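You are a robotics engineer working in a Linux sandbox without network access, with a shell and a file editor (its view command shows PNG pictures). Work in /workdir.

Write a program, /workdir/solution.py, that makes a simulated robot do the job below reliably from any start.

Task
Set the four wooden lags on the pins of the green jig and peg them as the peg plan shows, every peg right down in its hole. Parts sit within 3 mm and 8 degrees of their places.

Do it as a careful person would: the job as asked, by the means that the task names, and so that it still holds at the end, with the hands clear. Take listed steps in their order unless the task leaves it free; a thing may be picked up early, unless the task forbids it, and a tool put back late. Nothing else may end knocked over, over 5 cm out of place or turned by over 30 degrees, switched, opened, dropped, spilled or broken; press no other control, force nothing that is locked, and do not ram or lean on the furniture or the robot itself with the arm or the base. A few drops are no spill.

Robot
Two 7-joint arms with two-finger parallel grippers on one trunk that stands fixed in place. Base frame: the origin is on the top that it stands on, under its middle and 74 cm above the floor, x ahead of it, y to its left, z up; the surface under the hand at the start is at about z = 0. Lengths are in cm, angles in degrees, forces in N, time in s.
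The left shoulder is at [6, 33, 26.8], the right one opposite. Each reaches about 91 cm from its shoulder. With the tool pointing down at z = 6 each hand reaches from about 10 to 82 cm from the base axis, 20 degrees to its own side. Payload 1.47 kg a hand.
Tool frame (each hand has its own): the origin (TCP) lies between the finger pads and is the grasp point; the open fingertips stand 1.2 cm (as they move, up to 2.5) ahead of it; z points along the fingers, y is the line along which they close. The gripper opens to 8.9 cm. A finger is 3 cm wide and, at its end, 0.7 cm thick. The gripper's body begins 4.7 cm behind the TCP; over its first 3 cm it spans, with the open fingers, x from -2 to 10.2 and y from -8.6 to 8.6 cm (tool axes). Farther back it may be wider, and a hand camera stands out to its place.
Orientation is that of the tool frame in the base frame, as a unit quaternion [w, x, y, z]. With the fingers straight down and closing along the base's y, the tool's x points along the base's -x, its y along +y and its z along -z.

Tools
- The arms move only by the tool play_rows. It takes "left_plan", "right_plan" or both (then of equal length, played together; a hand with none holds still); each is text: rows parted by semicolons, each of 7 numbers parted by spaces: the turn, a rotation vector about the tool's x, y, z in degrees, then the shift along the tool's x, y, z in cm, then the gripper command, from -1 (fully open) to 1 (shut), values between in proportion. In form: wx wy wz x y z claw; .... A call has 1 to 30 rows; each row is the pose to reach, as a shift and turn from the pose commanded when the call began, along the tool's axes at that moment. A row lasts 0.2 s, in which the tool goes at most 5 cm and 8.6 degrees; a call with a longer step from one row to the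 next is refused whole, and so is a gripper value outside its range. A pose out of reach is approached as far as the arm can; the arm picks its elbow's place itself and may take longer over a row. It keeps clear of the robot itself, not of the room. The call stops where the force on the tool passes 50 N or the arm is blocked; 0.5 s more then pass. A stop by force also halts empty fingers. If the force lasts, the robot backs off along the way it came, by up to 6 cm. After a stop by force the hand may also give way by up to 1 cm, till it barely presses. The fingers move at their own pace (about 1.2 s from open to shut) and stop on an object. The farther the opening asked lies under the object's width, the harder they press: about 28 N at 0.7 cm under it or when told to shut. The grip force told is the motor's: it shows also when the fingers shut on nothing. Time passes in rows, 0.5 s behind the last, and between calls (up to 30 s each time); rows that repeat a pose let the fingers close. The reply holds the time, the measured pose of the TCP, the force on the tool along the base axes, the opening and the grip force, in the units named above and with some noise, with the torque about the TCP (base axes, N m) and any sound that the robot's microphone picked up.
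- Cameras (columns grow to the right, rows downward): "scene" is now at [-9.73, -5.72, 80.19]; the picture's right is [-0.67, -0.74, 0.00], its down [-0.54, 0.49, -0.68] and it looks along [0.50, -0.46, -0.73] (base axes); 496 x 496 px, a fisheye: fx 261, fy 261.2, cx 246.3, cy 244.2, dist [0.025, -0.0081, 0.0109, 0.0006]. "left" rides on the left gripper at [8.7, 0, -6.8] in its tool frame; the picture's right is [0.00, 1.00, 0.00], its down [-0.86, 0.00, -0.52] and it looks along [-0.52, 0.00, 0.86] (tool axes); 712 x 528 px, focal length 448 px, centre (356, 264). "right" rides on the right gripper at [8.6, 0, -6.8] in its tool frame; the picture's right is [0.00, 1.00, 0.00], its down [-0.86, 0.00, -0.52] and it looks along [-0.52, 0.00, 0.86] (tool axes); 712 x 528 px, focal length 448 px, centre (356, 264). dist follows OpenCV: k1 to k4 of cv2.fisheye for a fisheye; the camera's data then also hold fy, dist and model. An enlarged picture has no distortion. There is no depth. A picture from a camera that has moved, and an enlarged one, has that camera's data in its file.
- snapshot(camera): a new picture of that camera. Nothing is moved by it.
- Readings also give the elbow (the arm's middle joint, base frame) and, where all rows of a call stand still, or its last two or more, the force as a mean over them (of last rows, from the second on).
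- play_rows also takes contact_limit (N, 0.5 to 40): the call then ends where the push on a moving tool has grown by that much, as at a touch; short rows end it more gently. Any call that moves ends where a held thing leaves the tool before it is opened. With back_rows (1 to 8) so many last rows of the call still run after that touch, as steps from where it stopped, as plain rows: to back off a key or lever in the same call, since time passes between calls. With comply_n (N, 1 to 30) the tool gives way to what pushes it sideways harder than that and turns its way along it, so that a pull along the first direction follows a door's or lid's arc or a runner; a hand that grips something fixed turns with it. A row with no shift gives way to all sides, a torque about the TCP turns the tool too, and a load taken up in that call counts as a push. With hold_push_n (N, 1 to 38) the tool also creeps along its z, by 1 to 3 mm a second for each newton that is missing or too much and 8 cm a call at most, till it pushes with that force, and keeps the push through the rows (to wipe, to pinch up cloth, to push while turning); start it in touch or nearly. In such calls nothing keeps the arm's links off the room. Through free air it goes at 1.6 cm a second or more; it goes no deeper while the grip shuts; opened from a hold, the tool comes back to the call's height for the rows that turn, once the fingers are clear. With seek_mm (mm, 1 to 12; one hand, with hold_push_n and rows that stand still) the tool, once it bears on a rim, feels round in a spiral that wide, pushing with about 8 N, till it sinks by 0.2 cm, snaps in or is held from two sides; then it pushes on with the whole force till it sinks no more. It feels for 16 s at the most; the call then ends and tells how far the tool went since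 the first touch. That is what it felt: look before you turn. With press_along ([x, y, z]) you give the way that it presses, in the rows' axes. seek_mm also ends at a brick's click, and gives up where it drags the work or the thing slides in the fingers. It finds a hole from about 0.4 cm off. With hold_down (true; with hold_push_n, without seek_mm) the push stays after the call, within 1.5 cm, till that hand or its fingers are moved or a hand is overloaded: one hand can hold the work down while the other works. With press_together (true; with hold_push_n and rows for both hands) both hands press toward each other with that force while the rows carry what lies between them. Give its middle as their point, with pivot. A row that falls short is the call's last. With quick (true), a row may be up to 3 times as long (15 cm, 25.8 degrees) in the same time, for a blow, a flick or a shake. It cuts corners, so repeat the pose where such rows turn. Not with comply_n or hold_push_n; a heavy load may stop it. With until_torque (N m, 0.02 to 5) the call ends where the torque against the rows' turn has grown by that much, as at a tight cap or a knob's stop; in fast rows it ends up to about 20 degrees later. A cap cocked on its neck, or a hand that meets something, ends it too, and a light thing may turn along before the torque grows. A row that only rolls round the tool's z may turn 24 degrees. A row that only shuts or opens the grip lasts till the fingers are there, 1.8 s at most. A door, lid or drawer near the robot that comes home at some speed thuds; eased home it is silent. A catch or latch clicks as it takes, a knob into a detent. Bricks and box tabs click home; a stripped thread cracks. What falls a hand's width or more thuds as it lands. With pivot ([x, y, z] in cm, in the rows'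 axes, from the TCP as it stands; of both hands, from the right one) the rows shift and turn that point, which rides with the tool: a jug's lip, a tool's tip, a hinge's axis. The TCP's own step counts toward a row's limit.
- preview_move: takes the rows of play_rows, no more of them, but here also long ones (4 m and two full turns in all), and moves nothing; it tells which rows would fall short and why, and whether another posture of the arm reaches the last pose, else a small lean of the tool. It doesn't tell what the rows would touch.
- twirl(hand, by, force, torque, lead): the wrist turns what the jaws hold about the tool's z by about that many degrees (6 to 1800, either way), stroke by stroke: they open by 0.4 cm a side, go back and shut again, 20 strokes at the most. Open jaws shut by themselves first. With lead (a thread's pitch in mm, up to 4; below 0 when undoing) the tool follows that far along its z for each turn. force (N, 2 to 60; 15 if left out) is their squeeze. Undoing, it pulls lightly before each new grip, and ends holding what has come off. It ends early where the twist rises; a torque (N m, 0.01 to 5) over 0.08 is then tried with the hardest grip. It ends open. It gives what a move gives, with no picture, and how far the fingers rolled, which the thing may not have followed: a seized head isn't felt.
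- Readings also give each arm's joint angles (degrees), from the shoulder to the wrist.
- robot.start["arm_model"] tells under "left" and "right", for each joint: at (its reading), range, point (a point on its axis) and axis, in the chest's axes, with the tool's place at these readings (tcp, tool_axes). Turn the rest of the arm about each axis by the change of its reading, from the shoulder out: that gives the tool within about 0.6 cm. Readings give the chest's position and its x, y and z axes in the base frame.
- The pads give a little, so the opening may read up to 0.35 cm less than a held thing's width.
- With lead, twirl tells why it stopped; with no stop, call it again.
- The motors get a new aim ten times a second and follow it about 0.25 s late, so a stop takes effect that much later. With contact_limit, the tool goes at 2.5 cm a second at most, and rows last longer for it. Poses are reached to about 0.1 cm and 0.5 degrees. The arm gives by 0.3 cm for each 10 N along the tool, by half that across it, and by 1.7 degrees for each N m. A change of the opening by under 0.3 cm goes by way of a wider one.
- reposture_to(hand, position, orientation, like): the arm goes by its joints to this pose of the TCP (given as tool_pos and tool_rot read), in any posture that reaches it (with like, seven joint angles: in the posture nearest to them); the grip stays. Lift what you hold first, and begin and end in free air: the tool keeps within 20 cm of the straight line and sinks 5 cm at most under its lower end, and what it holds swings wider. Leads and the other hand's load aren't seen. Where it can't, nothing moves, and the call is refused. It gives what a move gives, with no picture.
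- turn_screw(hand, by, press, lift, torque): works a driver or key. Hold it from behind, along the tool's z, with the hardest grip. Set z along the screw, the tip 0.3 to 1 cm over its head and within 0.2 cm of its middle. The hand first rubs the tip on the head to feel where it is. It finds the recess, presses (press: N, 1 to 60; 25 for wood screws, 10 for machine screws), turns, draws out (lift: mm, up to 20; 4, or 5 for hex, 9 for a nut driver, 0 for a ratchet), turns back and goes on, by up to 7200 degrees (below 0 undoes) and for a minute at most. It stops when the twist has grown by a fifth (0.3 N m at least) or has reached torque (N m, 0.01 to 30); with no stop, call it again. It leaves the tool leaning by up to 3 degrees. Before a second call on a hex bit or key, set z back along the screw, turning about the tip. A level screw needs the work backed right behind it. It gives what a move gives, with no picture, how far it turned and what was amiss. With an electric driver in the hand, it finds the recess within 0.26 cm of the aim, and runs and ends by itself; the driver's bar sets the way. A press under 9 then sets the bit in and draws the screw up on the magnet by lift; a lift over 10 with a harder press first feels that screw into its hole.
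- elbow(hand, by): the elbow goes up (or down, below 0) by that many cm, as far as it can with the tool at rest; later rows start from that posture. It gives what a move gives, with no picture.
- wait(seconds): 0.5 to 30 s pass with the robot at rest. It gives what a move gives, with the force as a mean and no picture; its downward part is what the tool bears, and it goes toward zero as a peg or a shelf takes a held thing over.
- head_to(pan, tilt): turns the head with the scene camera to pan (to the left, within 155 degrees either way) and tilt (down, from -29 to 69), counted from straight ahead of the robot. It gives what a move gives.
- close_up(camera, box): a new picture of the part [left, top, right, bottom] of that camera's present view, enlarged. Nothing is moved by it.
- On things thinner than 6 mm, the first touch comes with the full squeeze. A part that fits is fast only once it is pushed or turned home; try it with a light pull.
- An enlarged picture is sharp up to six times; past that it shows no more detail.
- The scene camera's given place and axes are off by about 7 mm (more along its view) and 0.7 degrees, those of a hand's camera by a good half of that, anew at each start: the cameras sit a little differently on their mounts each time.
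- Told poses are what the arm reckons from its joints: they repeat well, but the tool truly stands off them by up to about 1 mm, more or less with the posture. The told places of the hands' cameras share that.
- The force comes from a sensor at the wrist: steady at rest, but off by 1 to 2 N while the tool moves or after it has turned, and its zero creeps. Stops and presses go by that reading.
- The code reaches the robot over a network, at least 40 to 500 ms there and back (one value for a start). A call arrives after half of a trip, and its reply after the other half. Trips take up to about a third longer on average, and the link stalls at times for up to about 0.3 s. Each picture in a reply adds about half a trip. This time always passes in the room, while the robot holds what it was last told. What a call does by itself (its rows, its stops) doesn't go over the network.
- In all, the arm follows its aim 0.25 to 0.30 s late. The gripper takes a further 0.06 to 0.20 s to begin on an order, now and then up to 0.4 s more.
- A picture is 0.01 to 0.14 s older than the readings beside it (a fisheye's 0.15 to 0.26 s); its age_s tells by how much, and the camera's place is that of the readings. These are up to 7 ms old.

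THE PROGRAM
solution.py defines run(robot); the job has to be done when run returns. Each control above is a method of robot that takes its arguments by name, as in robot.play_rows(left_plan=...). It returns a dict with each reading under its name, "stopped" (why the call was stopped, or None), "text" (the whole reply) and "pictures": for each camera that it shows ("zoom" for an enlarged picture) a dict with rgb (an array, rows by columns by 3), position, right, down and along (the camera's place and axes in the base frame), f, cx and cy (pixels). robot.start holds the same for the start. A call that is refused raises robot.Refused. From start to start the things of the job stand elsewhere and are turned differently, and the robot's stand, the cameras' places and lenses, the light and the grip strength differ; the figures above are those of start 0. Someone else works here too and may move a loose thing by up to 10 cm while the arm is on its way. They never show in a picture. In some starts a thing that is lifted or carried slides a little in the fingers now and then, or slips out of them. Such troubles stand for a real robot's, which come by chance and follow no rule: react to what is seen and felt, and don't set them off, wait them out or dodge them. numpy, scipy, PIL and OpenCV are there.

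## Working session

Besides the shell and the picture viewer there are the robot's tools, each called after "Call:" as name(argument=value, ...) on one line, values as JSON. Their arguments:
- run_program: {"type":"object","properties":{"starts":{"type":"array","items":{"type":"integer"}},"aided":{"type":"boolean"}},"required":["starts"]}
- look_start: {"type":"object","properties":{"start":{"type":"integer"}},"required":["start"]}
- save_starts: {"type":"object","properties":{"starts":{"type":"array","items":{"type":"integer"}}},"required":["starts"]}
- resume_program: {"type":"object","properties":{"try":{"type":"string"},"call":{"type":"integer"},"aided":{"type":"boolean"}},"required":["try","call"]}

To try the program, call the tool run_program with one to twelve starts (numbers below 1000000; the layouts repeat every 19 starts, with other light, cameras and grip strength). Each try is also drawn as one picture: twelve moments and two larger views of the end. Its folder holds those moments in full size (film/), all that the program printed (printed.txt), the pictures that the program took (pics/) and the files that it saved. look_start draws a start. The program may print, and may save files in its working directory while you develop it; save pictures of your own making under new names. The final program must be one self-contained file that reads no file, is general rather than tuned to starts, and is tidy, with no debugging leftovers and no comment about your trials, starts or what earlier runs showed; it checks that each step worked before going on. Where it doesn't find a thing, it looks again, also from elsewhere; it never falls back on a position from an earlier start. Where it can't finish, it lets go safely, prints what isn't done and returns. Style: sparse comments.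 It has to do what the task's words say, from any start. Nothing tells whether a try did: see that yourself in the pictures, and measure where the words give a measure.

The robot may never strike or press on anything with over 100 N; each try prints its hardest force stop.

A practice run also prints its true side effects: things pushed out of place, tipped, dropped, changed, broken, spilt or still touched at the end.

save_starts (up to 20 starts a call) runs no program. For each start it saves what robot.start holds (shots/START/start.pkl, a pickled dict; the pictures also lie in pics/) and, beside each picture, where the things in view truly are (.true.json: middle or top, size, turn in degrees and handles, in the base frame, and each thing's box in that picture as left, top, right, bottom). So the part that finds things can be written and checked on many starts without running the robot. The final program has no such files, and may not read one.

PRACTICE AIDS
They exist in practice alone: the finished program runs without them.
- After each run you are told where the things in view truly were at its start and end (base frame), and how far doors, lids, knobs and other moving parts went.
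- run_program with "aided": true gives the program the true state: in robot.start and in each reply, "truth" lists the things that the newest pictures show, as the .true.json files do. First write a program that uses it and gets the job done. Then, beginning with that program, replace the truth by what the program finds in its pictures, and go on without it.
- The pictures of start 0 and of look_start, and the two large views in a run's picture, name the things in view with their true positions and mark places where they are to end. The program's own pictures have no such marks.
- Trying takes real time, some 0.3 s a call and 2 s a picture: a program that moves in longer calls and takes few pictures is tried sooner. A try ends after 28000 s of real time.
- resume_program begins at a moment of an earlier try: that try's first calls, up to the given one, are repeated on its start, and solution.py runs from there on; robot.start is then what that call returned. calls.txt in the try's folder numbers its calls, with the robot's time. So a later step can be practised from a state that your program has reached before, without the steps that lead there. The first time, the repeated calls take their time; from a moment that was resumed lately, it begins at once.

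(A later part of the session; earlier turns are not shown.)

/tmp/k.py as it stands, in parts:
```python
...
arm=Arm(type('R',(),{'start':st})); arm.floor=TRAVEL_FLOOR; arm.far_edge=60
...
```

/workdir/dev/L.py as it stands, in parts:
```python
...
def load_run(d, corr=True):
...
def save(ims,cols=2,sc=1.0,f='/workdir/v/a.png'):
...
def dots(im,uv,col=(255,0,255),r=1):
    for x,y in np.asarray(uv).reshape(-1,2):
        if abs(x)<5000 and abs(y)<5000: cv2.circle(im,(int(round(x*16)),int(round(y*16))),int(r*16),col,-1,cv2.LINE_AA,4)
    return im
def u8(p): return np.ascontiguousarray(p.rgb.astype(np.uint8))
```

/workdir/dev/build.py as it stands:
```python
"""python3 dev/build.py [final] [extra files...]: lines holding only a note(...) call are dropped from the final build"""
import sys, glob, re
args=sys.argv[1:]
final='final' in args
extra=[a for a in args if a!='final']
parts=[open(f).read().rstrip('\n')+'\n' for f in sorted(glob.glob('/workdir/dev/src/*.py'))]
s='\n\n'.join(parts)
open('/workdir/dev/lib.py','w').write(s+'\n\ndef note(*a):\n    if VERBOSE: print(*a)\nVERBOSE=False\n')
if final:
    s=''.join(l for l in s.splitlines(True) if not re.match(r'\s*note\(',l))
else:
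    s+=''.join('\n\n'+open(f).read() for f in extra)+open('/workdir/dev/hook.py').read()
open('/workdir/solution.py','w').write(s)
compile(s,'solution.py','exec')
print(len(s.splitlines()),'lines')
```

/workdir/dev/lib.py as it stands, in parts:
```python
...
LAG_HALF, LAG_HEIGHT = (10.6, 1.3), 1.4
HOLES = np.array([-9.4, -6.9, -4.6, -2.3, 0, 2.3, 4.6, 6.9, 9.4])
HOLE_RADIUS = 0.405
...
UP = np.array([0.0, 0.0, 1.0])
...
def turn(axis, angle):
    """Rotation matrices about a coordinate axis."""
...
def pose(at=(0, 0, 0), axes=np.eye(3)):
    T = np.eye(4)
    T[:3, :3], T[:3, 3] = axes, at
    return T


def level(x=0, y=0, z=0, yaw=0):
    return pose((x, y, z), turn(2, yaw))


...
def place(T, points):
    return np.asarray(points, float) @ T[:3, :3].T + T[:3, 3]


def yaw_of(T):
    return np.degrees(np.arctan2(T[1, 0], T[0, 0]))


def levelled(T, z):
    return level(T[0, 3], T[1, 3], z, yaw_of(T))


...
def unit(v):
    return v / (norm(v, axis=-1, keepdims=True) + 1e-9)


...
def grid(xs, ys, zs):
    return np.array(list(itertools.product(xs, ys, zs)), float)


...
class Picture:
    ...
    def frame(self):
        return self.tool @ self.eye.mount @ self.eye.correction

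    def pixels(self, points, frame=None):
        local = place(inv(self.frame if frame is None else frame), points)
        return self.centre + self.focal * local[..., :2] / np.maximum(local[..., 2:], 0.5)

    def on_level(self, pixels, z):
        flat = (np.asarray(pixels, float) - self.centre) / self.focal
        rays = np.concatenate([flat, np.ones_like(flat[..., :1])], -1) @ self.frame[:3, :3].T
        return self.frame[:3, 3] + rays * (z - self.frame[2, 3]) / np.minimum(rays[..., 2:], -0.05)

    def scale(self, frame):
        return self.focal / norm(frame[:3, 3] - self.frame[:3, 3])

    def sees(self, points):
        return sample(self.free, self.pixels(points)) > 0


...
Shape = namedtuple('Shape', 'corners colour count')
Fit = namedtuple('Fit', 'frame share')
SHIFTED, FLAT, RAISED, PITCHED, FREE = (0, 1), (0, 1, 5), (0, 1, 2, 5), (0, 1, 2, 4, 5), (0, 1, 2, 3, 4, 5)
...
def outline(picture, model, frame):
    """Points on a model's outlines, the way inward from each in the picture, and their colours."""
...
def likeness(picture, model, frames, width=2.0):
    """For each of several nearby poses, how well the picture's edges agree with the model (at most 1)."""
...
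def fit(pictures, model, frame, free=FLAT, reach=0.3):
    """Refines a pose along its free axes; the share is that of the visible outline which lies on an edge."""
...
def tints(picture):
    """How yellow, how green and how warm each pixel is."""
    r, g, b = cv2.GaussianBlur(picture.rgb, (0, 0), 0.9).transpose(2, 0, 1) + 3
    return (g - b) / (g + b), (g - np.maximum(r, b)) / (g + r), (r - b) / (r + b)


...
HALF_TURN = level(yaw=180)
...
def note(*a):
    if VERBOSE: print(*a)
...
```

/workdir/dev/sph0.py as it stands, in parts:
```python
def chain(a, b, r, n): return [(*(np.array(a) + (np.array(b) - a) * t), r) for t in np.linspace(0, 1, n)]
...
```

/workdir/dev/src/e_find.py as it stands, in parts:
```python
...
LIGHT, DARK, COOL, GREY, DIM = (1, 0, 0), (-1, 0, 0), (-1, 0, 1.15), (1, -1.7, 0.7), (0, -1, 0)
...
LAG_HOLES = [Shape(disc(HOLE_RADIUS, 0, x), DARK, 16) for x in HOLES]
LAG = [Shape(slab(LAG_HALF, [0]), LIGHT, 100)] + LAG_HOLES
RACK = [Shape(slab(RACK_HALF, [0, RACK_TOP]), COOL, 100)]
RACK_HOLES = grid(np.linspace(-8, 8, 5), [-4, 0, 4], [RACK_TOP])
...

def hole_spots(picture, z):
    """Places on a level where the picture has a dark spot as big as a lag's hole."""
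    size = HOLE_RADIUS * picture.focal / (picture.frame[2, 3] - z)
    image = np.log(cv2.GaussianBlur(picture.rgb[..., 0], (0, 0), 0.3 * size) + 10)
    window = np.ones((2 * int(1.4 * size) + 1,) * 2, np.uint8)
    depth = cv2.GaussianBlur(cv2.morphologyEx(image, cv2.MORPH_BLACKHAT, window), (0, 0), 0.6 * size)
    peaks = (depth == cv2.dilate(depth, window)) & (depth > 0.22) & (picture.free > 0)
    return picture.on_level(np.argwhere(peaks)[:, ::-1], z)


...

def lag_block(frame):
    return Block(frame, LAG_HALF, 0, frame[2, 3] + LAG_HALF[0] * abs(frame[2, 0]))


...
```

View /workdir/v/a.png

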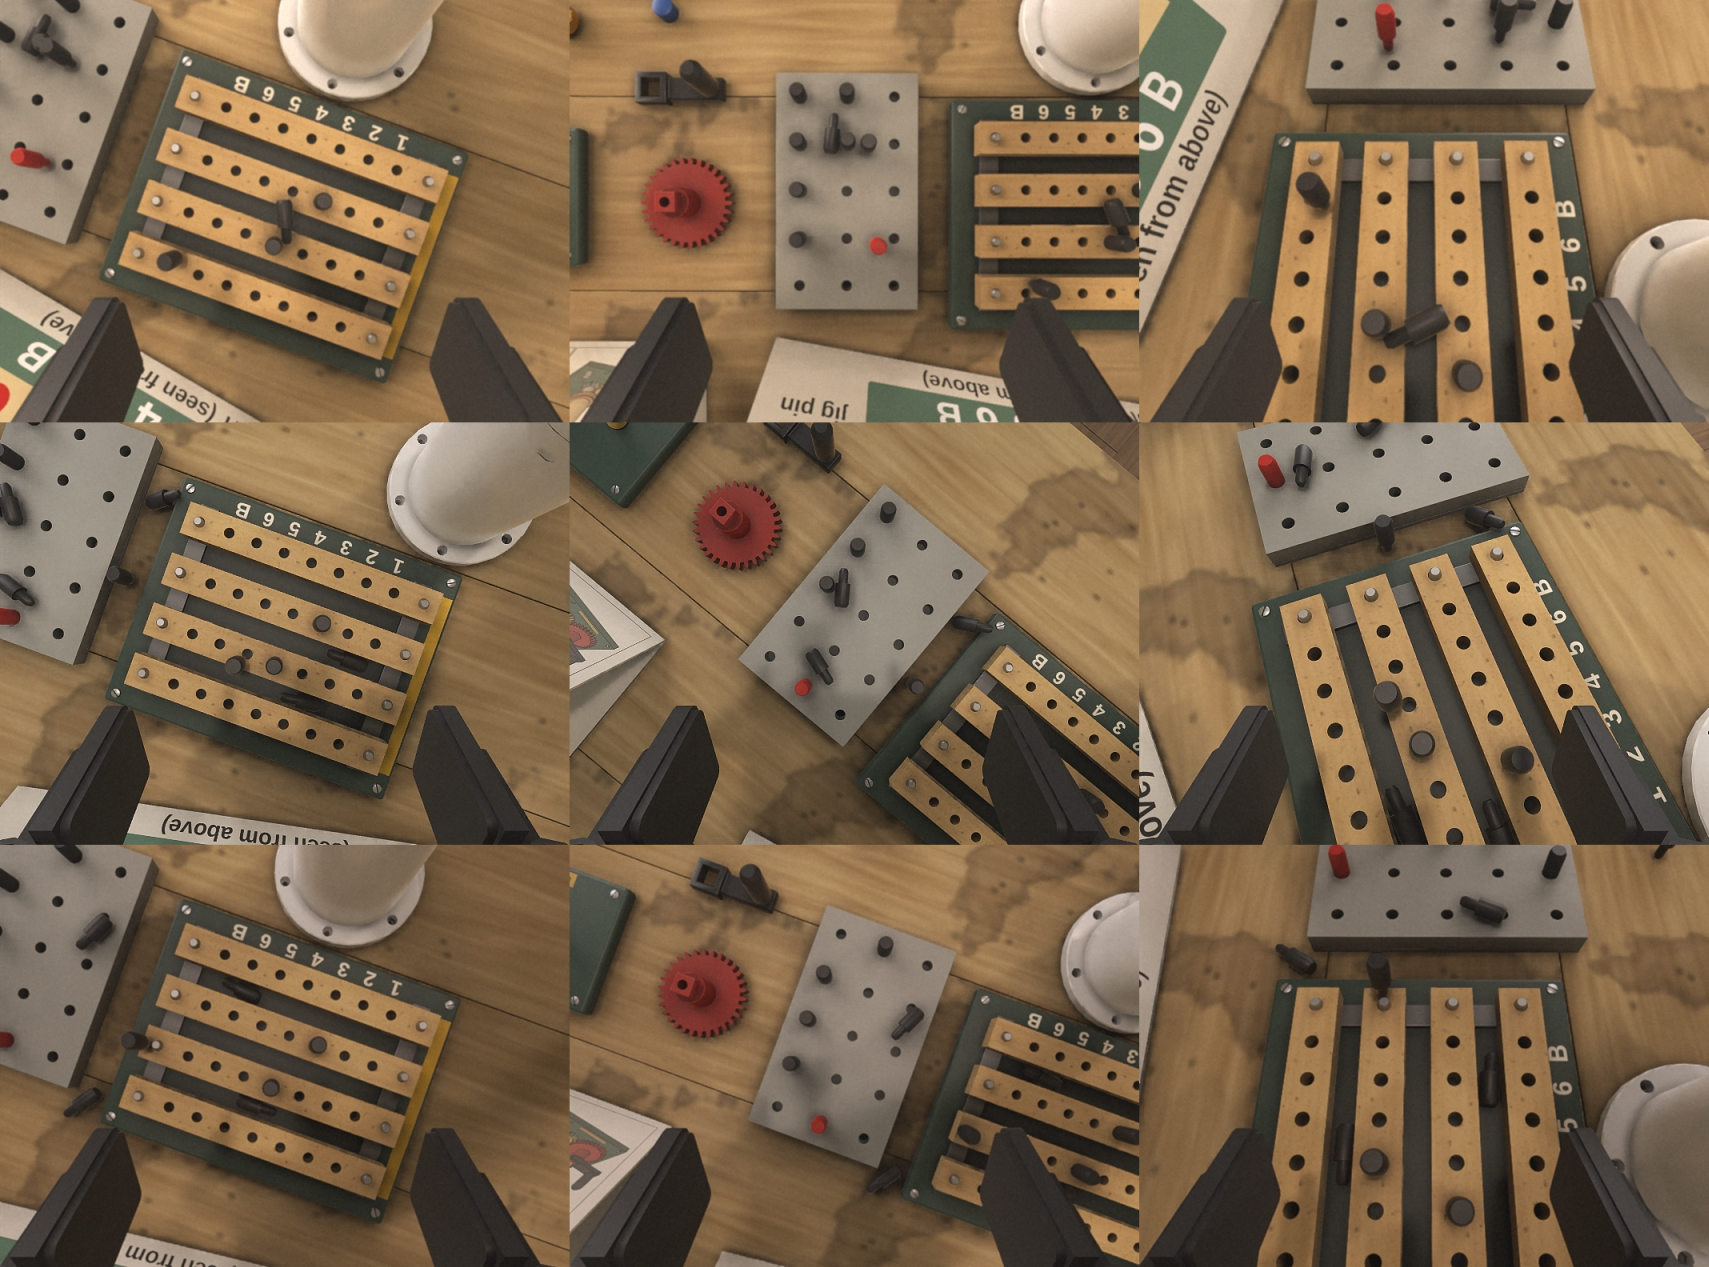

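```bash
cd /workdir && python3 dev/track.py 014_start12 24 32 | cut -c1-200; python3 dev/track.py 014_start12 55 63 | cut -c1-200; cat > /tmp/x.py <<'E'
import sys,glob,re; sys.path.insert(0,'dev')
from L import *
for d in sorted(glob.glob('runs/01[1-4]_start*')):
    R=load_run(d.split('/')[1])
    for e in R.log:
        t=[l for l in e.get('out',{}).get('text','').split('\n') if not l.startswith(('left','right','chest','head','time'))]
        if 'seek_mm' in e['kw'] or (e['name']!='snapshot' and t and 'contact_limit' not in e['kw']): print(d[5:],e['n'],e['name'],e['out']['stopped'] and 'S',' | '.join(t)[:330])
R=load_run('014_start12'); print(R.log[27]['out']['stopped']); print(R.arm.chain.limits.tolist())
E
python3 /tmp/x.py
```

```text
24 repo   [ 36.53 -26.71  18.91] err [ 0.05 -0.05  0.02] [ 0.1  -0.12 -0.01] [-13.4, -40.1, 11.1, 161.6, 39.4, 53.3, -129.5] [-0.3, 0.2, -0.6]
25 repo   [ 16.74 -43.16   9.2 ] err [-0.01 -0.09  0.01] [ 0.24 -0.08 -0.07] [-59.8, -36.5, -1.6, 171.9, 12.0, 67.3, -157.7] [-0.1, 0.4, -0.5]
26    pic [-0.14  0.02 -0.05]
27 play   [ 16.69 -43.23   7.11] err [-0.04 -0.02 -0.03] [-0.06  0.08  0.1 ] [-58.9, -32.5, -1.8, 173.7, 12.4, 61.1, -158.5] [0.0, 0.0, -0.2]
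28 play C [ 16.69 -43.23   6.32] err [-0.02  0.02  0.  ] [0.02 0.   0.08] [-58.5, -30.5, -2.2, 174.1, 12.9, 58.7, -159.0] [0.3, 0.6, -0.8]
29 play   [ 16.69 -43.23   6.32] err [ 0.04  0.25 -1.98] [ 0.45 -0.04  1.4 ] [-53.6, -24.6, -6.5, 174.9, 12.1, 52.3, -159.7] [0.4, 1.7, 8.9]
30 play   [ 16.69 -43.23   6.32] err [ 0.04  0.25 -1.98] [0.37 0.   1.57] [-53.6, -24.6, -6.5, 174.8, 12.0, 52.4, -159.7] [0.3, 0.2, -0.2]
31 play   [ 16.69 -43.19  11.32] err [-0.13  0.38 -2.3 ] [ 0.29 -0.04  2.89] [-54.6, -37.1, -6.1, 172.5, 8.6, 67.0, -156.7] [0.3, -0.1, -0.2]
32    pic [-0.12 -0.01 -0.02]
55 play   [ 10.08 -13.67   9.2 ] err [-0.1   0.01 -0.02] [-0.15 -0.02 -0.18] [129.0, -30.9, -55.0, 158.4, -21.3, 68.7, -155.2] [0.0, 0.1, -0.1]
56 repo   [ 25.14 -43.15   9.2 ] err [-0.05  0.01 -0.03] [ 0.   -0.04  0.11] [-41.4, -23.1, -3.1, 163.7, 19.3, 58.8, -147.2] [0.7, 0.1, 0.4]
57    pic [-0.12 -0.01 -0.05]
58 play   [ 25.14 -43.1    7.07] err [0.03 0.04 0.03] [-0.07 -0.03 -0.09] [-40.3, -19.1, -3.4, 164.9, 21.1, 53.6, -148.7] [0.7, -0.1, -0.2]
59 play C [ 25.14 -43.1    6.3 ] err [ 0.02 -0.    0.  ] [-0.07 -0.06  0.07] [-39.9, -17.3, -3.6, 165.1, 21.7, 51.7, -149.6] [-0.7, 0.3, -0.4]
60 play   [ 25.14 -43.1    6.3 ] err [-0.05  0.12 -1.96] [ 0.61 -0.17 -1.7 ] [-36.3, -12.8, -7.3, 165.9, 24.2, 46.9, -151.2] [-4.3, -3.4, 6.7]
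61 play   [ 25.14 -43.1    6.3 ] err [ 0.03  0.11 -1.95] [ 0.59 -0.34 -1.66] [-36.2, -12.8, -7.3, 165.9, 24.4, 46.8, -151.3] [2.4, 0.3, -0.1]
62 play   [ 25.15 -43.05  11.3 ] err [-0.08  0.15 -2.16] [ 0.51  0.23 -3.85] [-38.4, -24.3, -7.0, 164.9, 19.1, 58.0, -143.2] [0.1, 0.0, 0.8]
63 play   [ 25.15 -43.05  11.3 ] err [-0.04  0.16 -2.18] [ 0.69  0.21 -3.78] [-38.3, -24.0, -7.1, 164.7, 19.2, 58.0, -143.3] [0.0, -0.1, 0.3]
011_start4 44 play_rows S the right tool went since the first touch: [0.09, 0.1, -0.07] | stopped in row 1 (right hand): it sank and bears again, or is held from two sides; the commanded pose is now the measured one
011_start4 49 play_rows S the right tool went since the first touch: [0.06, 0.18, -1.84] | stopped in row 1 (right hand): it sank and bears again, or is held from two sides; the commanded pose is now the measured one
011_start4 54 play_rows S the right tool went since the first touch: [-0.26, 0.01, -1.86] | stopped in row 1 (right hand): it sank and bears again, or is held from two sides; the commanded pose is now the measured one
011_start4 59 play_rows S the right tool went since the first touch: [0.12, -0.01, -0.91] | stopped in row 1 (right hand): it sank and bears again, or is held from two sides; the commanded pose is now the measured one
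011_start5 28 play_rows None the right tool went since the first touch: [0.04, 0.13, -0.2]
011_start5 33 play_rows S the right tool went since the first touch: [0.1, 0.21, -0.74] | stopped in row 1 (right hand): it sank and bears again, or is held from two sides; the commanded pose is now the measured one
011_start5 46 play_rows S the right tool went since the first touch: [0.05, 0.1, -0.9] | stopped in row 1 (right hand): it sank and bears again, or is held from two sides; the commanded pose is now the measured one
011_start5 51 play_rows S the right tool went since the first touch: [0.04, 0.17, -1.81] | stopped in row 1 (right hand): it sank and bears again, or is held from two sides; the commanded pose is now the measured one
011_start5 56 play_rows S the right tool went since the first touch: [-0.18, 0.0, -1.81] | stopped in row 1 (right hand): it sank and bears again, or is held from two sides; the commanded pose is now the measured one
011_start5 61 play_rows S the right tool went since the first touch: [0.15, -0.32, -1.11] | stopped in row 1 (right hand): it sank and bears again, or is held from two sides; the commanded pose is now the measured oneTraceback (most recent call last):
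  File "/tmp/x.py", line 7, in <module>
    if 'seek_mm' in e['kw'] or (e['name']!='snapshot' and t and 'contact_limit' not in e['kw']): print(d[5:],e['n'],e['name'],e['out']['stopped'] and 'S',' | '.join(t)[:330])
                                                                                                                              ~^^^^^^^
KeyError: 'out'
```

```bash
cd /workdir && cat > /tmp/x.py <<'E'
import sys,glob,re; sys.path.insert(0,'dev')
from L import *
ims=[]
for s,ks,pts in ((15,(35,42,43),[(22.9,-37.5,1.9),(27.3,-40,1.9)]),(17,(33,39,40),[(27.1,-33.5,1.9),(18.7,-38,1.9)])):
    R=load_run(f'014_start{s}')
    for pt in pts:
      for k in ks:
        p=R.P[k]; c=p.pixels(np.array(pt)); sc=p.scale(pose(pt)); h=int(3.2*sc)
        crop=cv2.getRectSubPix(u8(p),(2*h,2*h),tuple(c.astype(float)))
        ims.append(cv2.resize(np.clip(crop*2.2,0,255).astype(np.uint8),(240,240),interpolation=cv2.INTER_CUBIC))
        g=tints(p)[1]; ims.append(cv2.resize(cv2.getRectSubPix(np.clip(128+g*1200,0,255).astype(np.uint8),(2*h,2*h),tuple(c.astype(float))),(240,240)))
save(ims,6)
E
python3 /tmp/x.py
```

```text
(no output)
```

View /workdir/v/a.png

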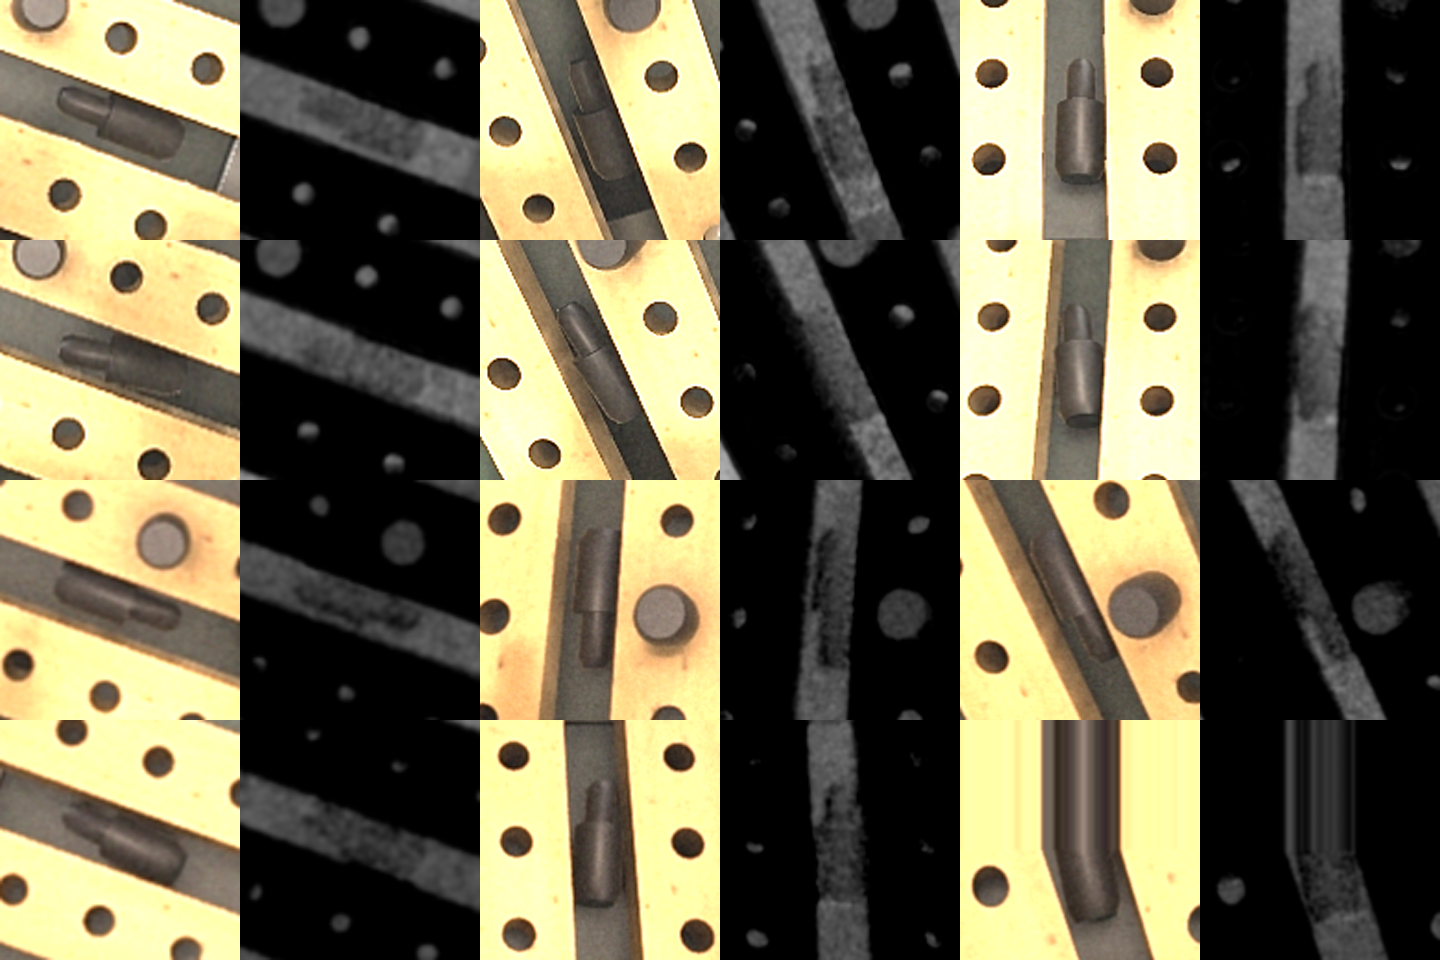

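```bash
cd /workdir && cp -r dev/src dev/src_v1 && python3 - <<'E'
import re
p='dev/src/e_find.py'; s=open(p).read()
a=s.index('def hole_spots'); b=s.index('def lag_block')
s=s[:a]+'''def hole_spots(picture):
    """Where the picture has a dark spot as big as a lag's hole, taken to be at the height of a lag on the bench."""
    size = HOLE_RADIUS * picture.scale(pose(picture.on_level(picture.centre, LAG_HEIGHT)))
    image = np.log(cv2.GaussianBlur(picture.rgb[..., 0], (0, 0), 0.3 * size) + 10)
    window = np.ones((2 * int(1.4 * size) + 1,) * 2, np.uint8)
    depth = cv2.GaussianBlur(cv2.morphologyEx(image, cv2.MORPH_BLACKHAT, window), (0, 0), 0.6 * size)
    peaks = (depth == cv2.dilate(depth, window)) & (depth > 0.16) & (picture.free > 0)
    return picture.on_level(np.argwhere(peaks)[:, ::-1], LAG_HEIGHT)


def lag_through(picture, spots, holes):
    """The pose, but for its roll, of a lag whose holes are seen at these spots."""
    rays = unit(spots - picture.frame[:3, 3])
    across = np.eye(3) - rays[:, :, None] * rays[:, None]
    line = np.linalg.svd(np.concatenate([across, across * holes[:, None, None] / 10], 2).reshape(-1, 6))[2][-1]
    middle, along = line.reshape(2, 3) * 10 / norm(line[3:]) * np.sign(line[:3] @ rays[0])
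    x, y = unit(along), unit(np.cross(UP, along))
    return pose(picture.frame[:3, 3] + middle, np.c_[x, y, np.cross(x, y)])


def hole_rows(picture):
    """Guesses at lags, from straight rows of evenly spaced spots."""
    spots = hole_spots(picture)
    tree, guesses = cKDTree(spots), {}
    ends = spots[tree.query_pairs(12, output_type='ndarray')].reshape(-1, 2, 3)
    ends = ends[norm(ends[:, 1] - ends[:, 0], axis=1) > 7.5]
    ends = ends[tree.query(np.linspace(ends[:, 0], ends[:, 1], 5))[0].max(0) < 0.3]
    for (a, b), first in itertools.product(ends, range(5)):
        shares = (HOLES - HOLES[first]) / (HOLES[first + 4] - HOLES[first])
        gaps, nearest = tree.query(a + shares[:, None] * (b - a))
        matched = (gaps < 0.8) & (abs(np.cross(spots[nearest] - a, unit(b - a))[:, 2]) < 0.35)
        if matched.sum() >= 7:
            row = tuple(np.where(matched, nearest, -1))
            guesses[min(row, row[::-1])] = lag_through(picture, spots[nearest[matched]], HOLES[matched])
    return [guess for guess in guesses.values() if 0.3 < guess[2, 3] < 7 and abs(guess[2, 0]) < 0.5]


def on_side(lag):
    return abs(lag[2, 1]) > lag[2, 2]


def lag_model(lag):
    return LAG_EDGE + LAG_HOLES if on_side(lag) else LAG


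def fit_any_roll(pictures, guess):
    """Fits a lag that may lie tilted; of one on its side, y points up."""
    rolled = [guess @ pose(axes=turn(0, roll)) for roll in range(-100, 101, 20)]
    rolled = [lag @ HALF_TURN if lag[2, 1] < 0 else lag for lag in rolled]
    facing = [lag for lag in rolled if all(unit(p.frame[:3, 3] - lag[:3, 3]) @ lag[:3, 2] > 0.15 for p in pictures)]
    best = max(facing, key=lambda lag: sum(likeness(p, lag_model(lag), [lag])[0] for p in pictures), default=guess)
    return fit(pictures, lag_model(best), best, FREE)


def find_lags(picture):
    """The lags in a picture. Those flat on the bench are exact; the others need a second view."""
    fits = []
    for guess in hole_rows(picture):
        lag = fit_any_roll([picture], guess)
        flat = fit([picture], LAG, level(*picture.on_level(picture.pixels(guess[:3, 3]), LAG_HEIGHT), yaw_of(guess)))
        note('row', guess[:3, 3], 'free', lag.share, lag.frame[:3, 3], lag.frame[2, :3], 'flat', flat.share)
        fits.append(flat if flat.share > lag.share - 0.1 and lag.frame[2, 3] < LAG_HEIGHT + 0.35 else lag)
    found = []
    for lag in sorted(fits, key=lambda f: -f.share):
        if lag.share > 0.6 and not any(same_lag(lag.frame, other) for other in found):
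            found.append(lag.frame)
    return found


def same_lag(a, b):
    along, across, _ = place(inv(levelled(a, 0)), b[:3, 3])
    return abs(along) < 8 and abs(across) < 1.8 and abs(a[:3, 0] @ b[:3, 0]) > 0.98


'''+s[b:]
s=s.replace("RACK = [Shape","LAG_EDGE = [Shape(grid([-LAG_HALF[0], LAG_HALF[0]], [LAG_HALF[1]], [0, -LAG_HEIGHT]), LIGHT, 100)]\nRACK = [Shape",1)
open(p,'w').write(s)
E
python3 dev/build.py; cat > dev/t_lags.py <<'E'
import sys,glob,re,time; sys.path.insert(0,'dev')
from L import *
from multiprocessing import Pool
def one(a):
    run,k=a
    R=load_run(run); p=R.P[k]; t0=time.time()
    F=find_lags(p); dt=time.time()-t0
    T=[t for t in p.truth if 'lag' in t['name']]
    s=f'{run} p{k} tilt{np.degrees(np.arccos(-p.frame[2,2])):.0f} {dt:.1f}s:'
    used=set()
    for t in T:
        c=np.array(t['centre']); d=[norm(place(f,[0,0,-.7])-c) for f in F]
        vis=p.sees(c+np.outer([-10,-5,0,5,10],turn(2,t['yaw'])[:,0])).all()
        seated=t['tilt']==0 and abs(c[2]-2.3)<.05 and abs(abs(t['yaw'])-90)<1
        if d and min(d)<2:
            i=int(np.argmin(d)); used.add(i); f=F[i]
            s+=f" [z{c[2]} t{t['tilt']}: e{d[i]:.1f} t{np.degrees(np.arccos(min(f[2,2],1))):.0f}{'F' if f[2,2]==1 else ''}]"
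        elif vis and not seated: s+=f" [z{c[2]} t{t['tilt']}: MISS]"
    for i,f in enumerate(F):
        if i not in used: s+=f' FALSE{f[:3,3].round(1)}'
    return s
if __name__=='__main__':
    jobs=[]
    for s in (12,13,14,16):
        jobs+=[(f'013_start{s}',int(re.search(r'p(\d+)\]',l)[1])) for l in open(f'runs/013_start{s}/notes.txt') if 'lagview' in l][:10]
    jobs+=[('012_start11',k) for k in (16,17,19,20)]+[('012_start3',k) for k in (18,19,20,21,22)]+[('014_start18',k) for k in (12,14,15)]
    with Pool(8) as P:
        for s in P.map(one,jobs): print(s)
E
nproc; OMP_NUM_THREADS=1 python3 dev/t_lags.py
```

```text
1253 lines
2
013_start12 p12 tilt1 4.9s: [z2.2 t2: e0.2 t3] [z2.3 t0: e0.1 t5] FALSE[ 19.1 -23.6   4. ] FALSE[ 16.8 -50.    3. ]
013_start12 p13 tilt0 3.6s: [z0.7 t0: e0.1 t0] [z2.2 t2: e0.1 t3] FALSE[ 19.1 -20.5   3.4]
013_start12 p14 tilt40 2.2s: [z2.2 t2: e0.1 t2] [z2.3 t0: e0.1 t1]
013_start12 p15 tilt40 3.0s: [z2.2 t2: e0.1 t2] [z2.3 t0: e0.1 t1] FALSE[ 18.7 -24.9   1.4]
013_start12 p16 tilt40 4.5s: [z0.7 t0: MISS] [z0.7 t0: MISS] [z2.2 t2: e0.1 t2] [z2.3 t0: e0.2 t1] FALSE[ 20.  -27.8   3.6]
013_start12 p18 tilt0 4.7s: [z3.4 t19: e0.1 t19] [z2.2 t2: MISS] [z2.3 t0: e0.2 t5] FALSE[ 32.8 -34.9   1.4]
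013_start12 p19 tilt0 2.0s: [z3.4 t19: e0.1 t19] [z2.2 t2: MISS]
013_start12 p20 tilt40 3.3s: [z3.4 t19: e0.1 t20] [z2.2 t2: MISS] [z2.3 t0: e0.1 t1]
013_start12 p21 tilt40 3.5s: [z3.4 t19: e0.0 t19] [z2.2 t2: MISS] [z2.3 t0: e0.1 t1]
013_start12 p22 tilt40 4.3s: [z0.7 t0: MISS] [z3.4 t19: e0.0 t20] [z2.2 t2: MISS] [z2.3 t0: e0.1 t1]
013_start13 p12 tilt0 1.9s: [z2.8 t91: MISS] [z2.3 t0: e0.2 t7] FALSE[ 16.7 -40.    3.2]
013_start13 p13 tilt0 3.6s: [z0.7 t0: e0.1 t0] [z2.8 t91: MISS] [z2.3 t0: e0.3 t6] [z0.7 t0: e0.1 t0F]
013_start13 p14 tilt40 1.6s: [z2.8 t91: e0.1 t93] [z2.3 t0: e0.1 t1]
013_start13 p15 tilt40 0.9s: [z2.8 t91: MISS] [z2.3 t0: e0.1 t1]
013_start13 p16 tilt40 1.5s: [z0.7 t0: MISS] [z2.8 t91: MISS] [z2.3 t0: e0.1 t1] [z0.7 t0: e0.0 t0F]
013_start13 p18 tilt0 6.6s: [z2.8 t91: MISS] [z2.3 t0: e0.2 t7] [z3.5 t16: e0.1 t16] FALSE[ 16.7 -39.9   3.3] FALSE[ 17.8 -18.6   1.4]
013_start13 p19 tilt0 3.0s: [z0.7 t0: e0.1 t0F] [z3.5 t16: e0.1 t17]
013_start13 p20 tilt40 1.7s: [z2.8 t91: e0.1 t92] [z2.3 t0: e0.1 t1] [z3.5 t16: MISS]
013_start13 p21 tilt40 3.7s: [z2.8 t91: MISS] [z2.3 t0: e0.1 t1] [z3.5 t16: e0.1 t16] FALSE[ 19.1 -20.1   2.3]
013_start13 p22 tilt40 1.2s: [z0.7 t0: MISS] [z2.8 t91: MISS] [z2.3 t0: e0.1 t1] [z3.5 t16: MISS]
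013_start14 p12 tilt1 4.9s: [z1.5 t175: e0.1 t4] [z2.3 t0: e0.1 t5] FALSE[ 16.8 -39.9   3.4]
013_start14 p13 tilt0 6.3s: [z0.7 t0: e0.0 t0] [z1.5 t175: e0.1 t4] [z2.3 t0: e0.2 t4] [z0.7 t0: e0.1 t0F]
013_start14 p14 tilt40 1.7s: [z1.5 t175: e0.1 t5] [z2.3 t0: e0.1 t0]
013_start14 p15 tilt41 2.8s: [z1.5 t175: e0.1 t7] [z2.3 t0: e0.1 t1]
013_start14 p16 tilt40 1.2s: [z0.7 t0: MISS] [z1.5 t175: MISS] [z2.3 t0: e0.1 t1]
013_start14 p18 tilt1 5.0s: [z2.8 t8: e0.0 t11] [z1.5 t175: e0.1 t5] [z2.3 t0: e0.1 t6] [z0.7 t0: e0.1 t0] FALSE[ 16.9 -26.2   4.6]
013_start14 p19 tilt1 4.9s: [z2.8 t8: e0.1 t11] [z1.5 t175: e0.1 t4] [z2.3 t0: e0.1 t2] [z0.7 t0: e0.0 t0]
013_start14 p20 tilt41 4.7s: [z2.8 t8: e0.1 t7] [z1.5 t175: e0.0 t6] [z2.3 t0: e0.1 t0]
013_start14 p21 tilt41 4.8s: [z2.8 t8: e0.2 t8] [z1.5 t175: e0.1 t6] [z2.3 t0: e0.1 t1]
013_start14 p22 tilt40 3.4s: [z2.8 t8: e0.1 t7] [z1.5 t175: e0.1 t5] [z2.3 t0: e0.1 t1]
013_start16 p13 tilt0 2.8s: [z0.7 t0: e0.2 t0] [z0.7 t0: e0.2 t0] [z0.7 t0: e0.2 t0] [z2.4 t72: MISS]
013_start16 p14 tilt0 4.3s: [z0.7 t0: e0.1 t0] [z0.7 t0: e0.1 t0F] [z0.7 t0: e0.1 t0] [z2.4 t72: MISS]
013_start16 p15 tilt40 1.9s: [z2.4 t72: MISS]
013_start16 p16 tilt40 0.0s:
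013_start16 p17 tilt40 0.9s: [z0.7 t0: MISS] [z0.7 t0: MISS] [z0.7 t0: MISS] [z2.4 t72: MISS]
013_start16 p19 tilt0 3.6s: [z2.3 t3: e0.1 t3] [z2.3 t95: MISS] FALSE[ 13.2 -45.1   1.7] FALSE[ 12.9 -45.3   0.2]
013_start16 p20 tilt0 2.8s: [z0.7 t0: e0.1 t0F] [z0.7 t0: e0.1 t0] [z2.3 t3: e0.4 t29] [z2.3 t95: MISS]
013_start16 p21 tilt40 2.4s: [z0.7 t0: MISS] [z2.3 t3: e0.2 t3] [z2.3 t95: e0.2 t85]
013_start16 p22 tilt40 1.8s: [z2.3 t3: e0.2 t2]
013_start16 p23 tilt40 1.8s: [z0.7 t0: MISS] [z0.7 t0: MISS] [z2.3 t3: e0.2 t3] [z2.3 t95: e0.1 t85]
012_start11 p16 tilt0 0.0s:
012_start11 p17 tilt0 0.6s: FALSE[ 24.7 -16.2   2.8]
012_start11 p19 tilt1 2.3s: [z0.7 t0: e0.1 t0]
012_start11 p20 tilt0 2.6s: [z0.7 t0: e0.0 t0F] [z0.7 t0: e0.0 t0] [z1.4 t4: e0.1 t5]
012_start3 p18 tilt0 4.4s: [z1.3 t90: MISS] [z2.3 t0: e0.1 t3] [z2.3 t0: e0.0 t2] [z2.3 t0: e0.1 t5] FALSE[ 16.9 -26.2   4.1]
012_start3 p19 tilt0 2.0s: [z1.3 t90: MISS] [z2.3 t0: e0.1 t2] [z2.3 t0: e0.1 t3] [z2.3 t0: e0.1 t5] FALSE[ 16.8 -39.9   3. ] FALSE[ 17.2 -26.2   5.6] FALSE[ 16.6 -26.1   2.3]
012_start3 p20 tilt0 0.9s: [z2.3 t0: e0.6 t2]
012_start3 p21 tilt0 4.5s: [z1.3 t90: MISS] [z2.3 t0: e0.1 t7] [z2.3 t0: e0.1 t4] [z2.3 t0: e0.1 t2] FALSE[ 17.  -28.5   3.8]
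012_start3 p22 tilt0 1.8s: FALSE[ 16.8 -30.2   4.1] FALSE[ 20.9 -30.4   3.6]
014_start18 p12 tilt0 1.6s: [z2.3 t0: e0.2 t4]
014_start18 p14 tilt0 2.8s: [z1.6 t175: e0.3 t6] [z2.3 t0: e0.1 t2]
014_start18 p15 tilt1 1.9s: [z0.7 t0: e0.1 t0F] [z0.7 t0: e0.0 t0] [z1.6 t175: e0.1 t7] FALSE[ 16.8 -30.4   3.7]
```

```bash
cd /workdir && cat > /tmp/x.py <<'E'
import sys,glob,re,time; sys.path.insert(0,'dev')
from L import *
def bars(picture, im=None):
    red = cv2.GaussianBlur(90 * np.log(picture.rgb[..., 0] / 20 + 1), (0, 0), 1).astype(np.uint8)
    least = 8 * picture.scale(pose(picture.on_level(picture.centre, 0)))
    E=cv2.Canny(red, 8, 20) * picture.free
    lines = cv2.HoughLinesP(E, 1, np.pi / 360, int(least / 2), None, least, 8)
    out=[]
    for line in (lines if lines is not None else []):
        if im is not None: cv2.line(im,line.ravel()[:2],line.ravel()[2:],(0,255,255),1)
        best=[]
        for z,side in itertools.product((2.6,4),(-1,1)):
            a,b=picture.on_level(line.reshape(2,2),z)
            edge=level(*(a+b)/2,np.degrees(np.arctan2(*(b-a)[1::-1])))
            frames=[edge@level(x,side*0.7)@pose((0,-0.7,-1.3),turn(0,90)) for x in np.arange(-7,7.1,0.25)]
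            sc=likeness(picture,LAG_EDGE,frames); best.append(Fit(frames[sc.argmax()],sc.max()))
        out.append(max(best,key=lambda f:f.share))
    return sorted(out,key=lambda f:-f.share)
ims=[]
for run,k in (('012_start3',18),('012_start3',21),('013_start13',12),('013_start16',13),('013_start16',14),('013_start13',13)):
    R=load_run(run); p=R.P[k]; im=u8(p); t0=time.time(); B=bars(p,im); dt=time.time()-t0
    T=[t for t in p.truth if 'lag' in t['name'] and 60<t['tilt']<120]
    print(run,k,len(B),'%.2fs'%dt,T[0]['centre'],T[0]['yaw'])
    kept=[]
    for b in B:
        if b.share>0.45 and not any(same_lag(b.frame,o) for o in kept):
            kept.append(b.frame); f=fit([p],LAG_EDGE,b.frame,PITCHED)
            print('   %.2f %.2f %.2f'%(b.share,f.share,likeness(p,LAG_EDGE,[f.frame])[0]),place(f.frame,[0,0,-.7]).round(1),round(yaw_of(f.frame)),p.sees(place(f.frame,LAG_EDGE[0].corners)).all())
            dots(im,p.pixels(place(f.frame,outline(p,LAG_EDGE,f.frame)[0])))
    ims.append(im)
save(ims[:4],2)
E
python3 /tmp/x.py
```

```text
012_start3 18 45 0.35s [35.6, -31.2, 1.3] -89.0
   0.94 1.00 0.93 [ 35.5 -31.1   1.5] 90 True
   0.74 0.73 0.70 [ 50.6 -41.8   2.7] 93 False
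   0.61 0.70 0.54 [ 12.7 -13.9   2.7] 90 False
   0.58 0.62 0.59 [ 20.2 -48.6   1.9] -174 True
   0.58 0.63 0.54 [ 46.4 -34.9   3.7] 102 False
   0.56 0.54 0.55 [ 44.9 -33.9   1.1] 93 False
   0.55 0.64 0.57 [ 29.8 -57.1   3. ] 92 False
   0.54 0.63 0.43 [ 21.5 -33.3   2.3] 90 True
   0.52 0.76 0.51 [29.2 -9.1 -2.3] 89 False
   0.50 0.60 0.51 [ -3.6 -14.2  -0.4] 94 False
   0.48 0.75 0.51 [ 38.1 -34.3   4. ] 102 False
   0.48 0.64 0.43 [ 24.5 -32.8   2. ] 90 True
   0.46 0.59 0.45 [ 20.1 -21.5   0. ] 179 False
   0.45 0.58 0.39 [ 16.4 -33.    3.2] 92 True
012_start3 21 74 0.58s [35.6, -31.2, 1.3] -89.0
   0.98 0.92 0.99 [ 35.5 -31.    2.2] 90 True
   0.92 0.95 0.93 [ 48.1 -19.1   6.1] -177 False
   0.73 0.93 0.89 [ 38.9 -42.5   8.4] 93 True
   0.71 0.71 0.68 [ 59.  -36.5   1.6] 102 False
   0.70 0.86 0.87 [ 38.6 -31.6   7. ] 89 True
   0.68 0.69 0.68 [ 61.7 -38.2   3.2] 93 False
   0.65 0.59 0.61 [ 55.7 -42.1   0.1] 94 False
   0.65 0.71 0.62 [ 20.5 -49.2   0.4] -179 False
   0.59 0.64 0.59 [ 45.5 -33.3   2.3] 94 True
   0.58 0.63 0.54 [ 30.3 -59.2   2.2] 90 False
   0.57 0.63 0.57 [ 46.3 -45.    1.6] 93 True
   0.57 0.64 0.43 [ 20.3 -33.1   1.8] 89 True
   0.57 0.63 0.56 [ 47.2 -44.6   6.2] 95 True
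   0.55 0.63 0.58 [ 46.7 -32.7   5.9] 88 True
   0.52 0.57 0.51 [ 52.2 -50.5   1.7] 102 True
   0.52 0.76 0.44 [29.1 -9.2  0. ] 89 False
   0.51 0.51 0.52 [ 50.  -30.9   4. ] 84 True
   0.49 0.67 0.49 [ 18.  -32.7   2.1] 93 True
   0.47 0.64 0.34 [ 15.7 -11.8   4.2] 93 False
   0.47 0.68 0.45 [ 24.5 -33.    1.7] 89 True
   0.47 0.68 0.41 [ 14.4 -47.4   4.9] 90 False
   0.46 0.57 0.43 [ 47.5 -65.5   2.6] 133 False
   0.46 0.62 0.41 [ 20.6 -22.8   4.5] 178 True
013_start13 12 44 0.33s [25.3, -28.3, 2.8] -114.0
   0.99 1.00 1.00 [ 25.3 -28.1   3.7] -114 True
   0.92 0.94 0.91 [ 51.4 -19.8   5.2] 173 False
   0.64 0.57 0.63 [ 48.9 -40.6   1.4] -118 False
   0.60 0.58 0.59 [ 46.  -33.3   3.1] -94 True
   0.59 0.58 0.59 [ 52.4 -42.4   2.1] -115 False
   0.58 0.55 0.55 [ 43.9 -31.6   2.3] -79 True
   0.58 0.61 0.58 [ 28.  -41.4   3.4] 176 True
   0.58 0.62 0.57 [ 19.5 -47.3   4.6] -176 True
   0.52 0.82 0.50 [ -2.  -52.3   2.2] -107 False
   0.50 0.52 0.46 [ 26.2 -24.1   3.6] -179 True
   0.46 0.61 0.40 [ 17.8 -33.3   5.8] -93 True
   0.46 0.68 0.44 [ 37.9 -30.7   4.3] -90 True
013_start16 13 61 0.47s [25.2, -28.0, 2.4] 42.0
   0.81 0.92 0.80 [ 25.5 -28.5   2.7] 42 True
   0.70 0.71 0.71 [ 47.4 -41.    1.9] 88 False
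   0.67 0.72 0.68 [ 20.1 -51.7   2.5] -1 True
   0.67 0.72 0.67 [ 21.8 -58.7   1.6] 0 False
   0.62 0.60 0.60 [ 40.1 -47.4   4.7] 83 False
   0.56 0.63 0.57 [ 25.9 -34.    2.6] 1 True
   0.56 0.52 0.57 [ 44.5 -36.    2.1] 71 False
   0.53 0.64 0.47 [ 13.5 -46.2   6. ] 85 True
   0.52 0.64 0.42 [ 36.8 -34.2   3. ] 99 False
   0.49 0.79 0.39 [ 27.7 -18.7   8. ] 83 True
   0.46 0.52 0.42 [ 24.3 -54.5   4. ] -6 True
   0.46 0.85 0.47 [ -1.  -57.    3.7] 59 True
   0.46 0.66 0.45 [ 10.9 -17.    1.2] 89 False
013_start16 14 46 0.34s [25.2, -28.0, 2.4] 42.0
   0.89 0.88 0.84 [ 46.4 -25.2   5.3] -4 False
   0.78 0.73 0.72 [ 40.6 -38.3   4.6] 84 False
   0.75 0.92 0.76 [ 26.1 -49.5   4.1] -2 False
   0.75 0.91 0.75 [ 25.4 -28.4   2.1] 42 True
   0.58 0.62 0.56 [ 25.8 -33.3   1.6] -2 True
   0.54 0.69 0.48 [ 13.  -45.7   4.3] 89 False
   0.48 0.63 0.38 [28.  -6.2  6.4] 89 False
   0.47 0.56 0.28 [ 45.8 -25.5   2.7] 90 False
   0.46 0.53 0.33 [ 45.1 -13.5   1.3] 92 False
   0.45 0.65 0.43 [ 36.9 -34.4   2. ] 88 True
013_start13 13 44 0.32s [25.3, -28.3, 2.8] -114.0
   0.99 1.00 0.99 [ 25.2 -27.9   4. ] -113 True
   0.54 0.60 0.55 [ 20.1 -23.    2.5] -177 True
   0.52 0.65 0.52 [ 13.2 -39.3   4.6] -90 False
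   0.52 0.64 0.53 [ 41.2 -30.4  -3.4] -102 False
   0.46 0.45 0.43 [ 24.1 -20.9   2.8] -177 True
   0.46 0.61 0.54 [ 16.9 -33.5  -1. ] -83 False
```

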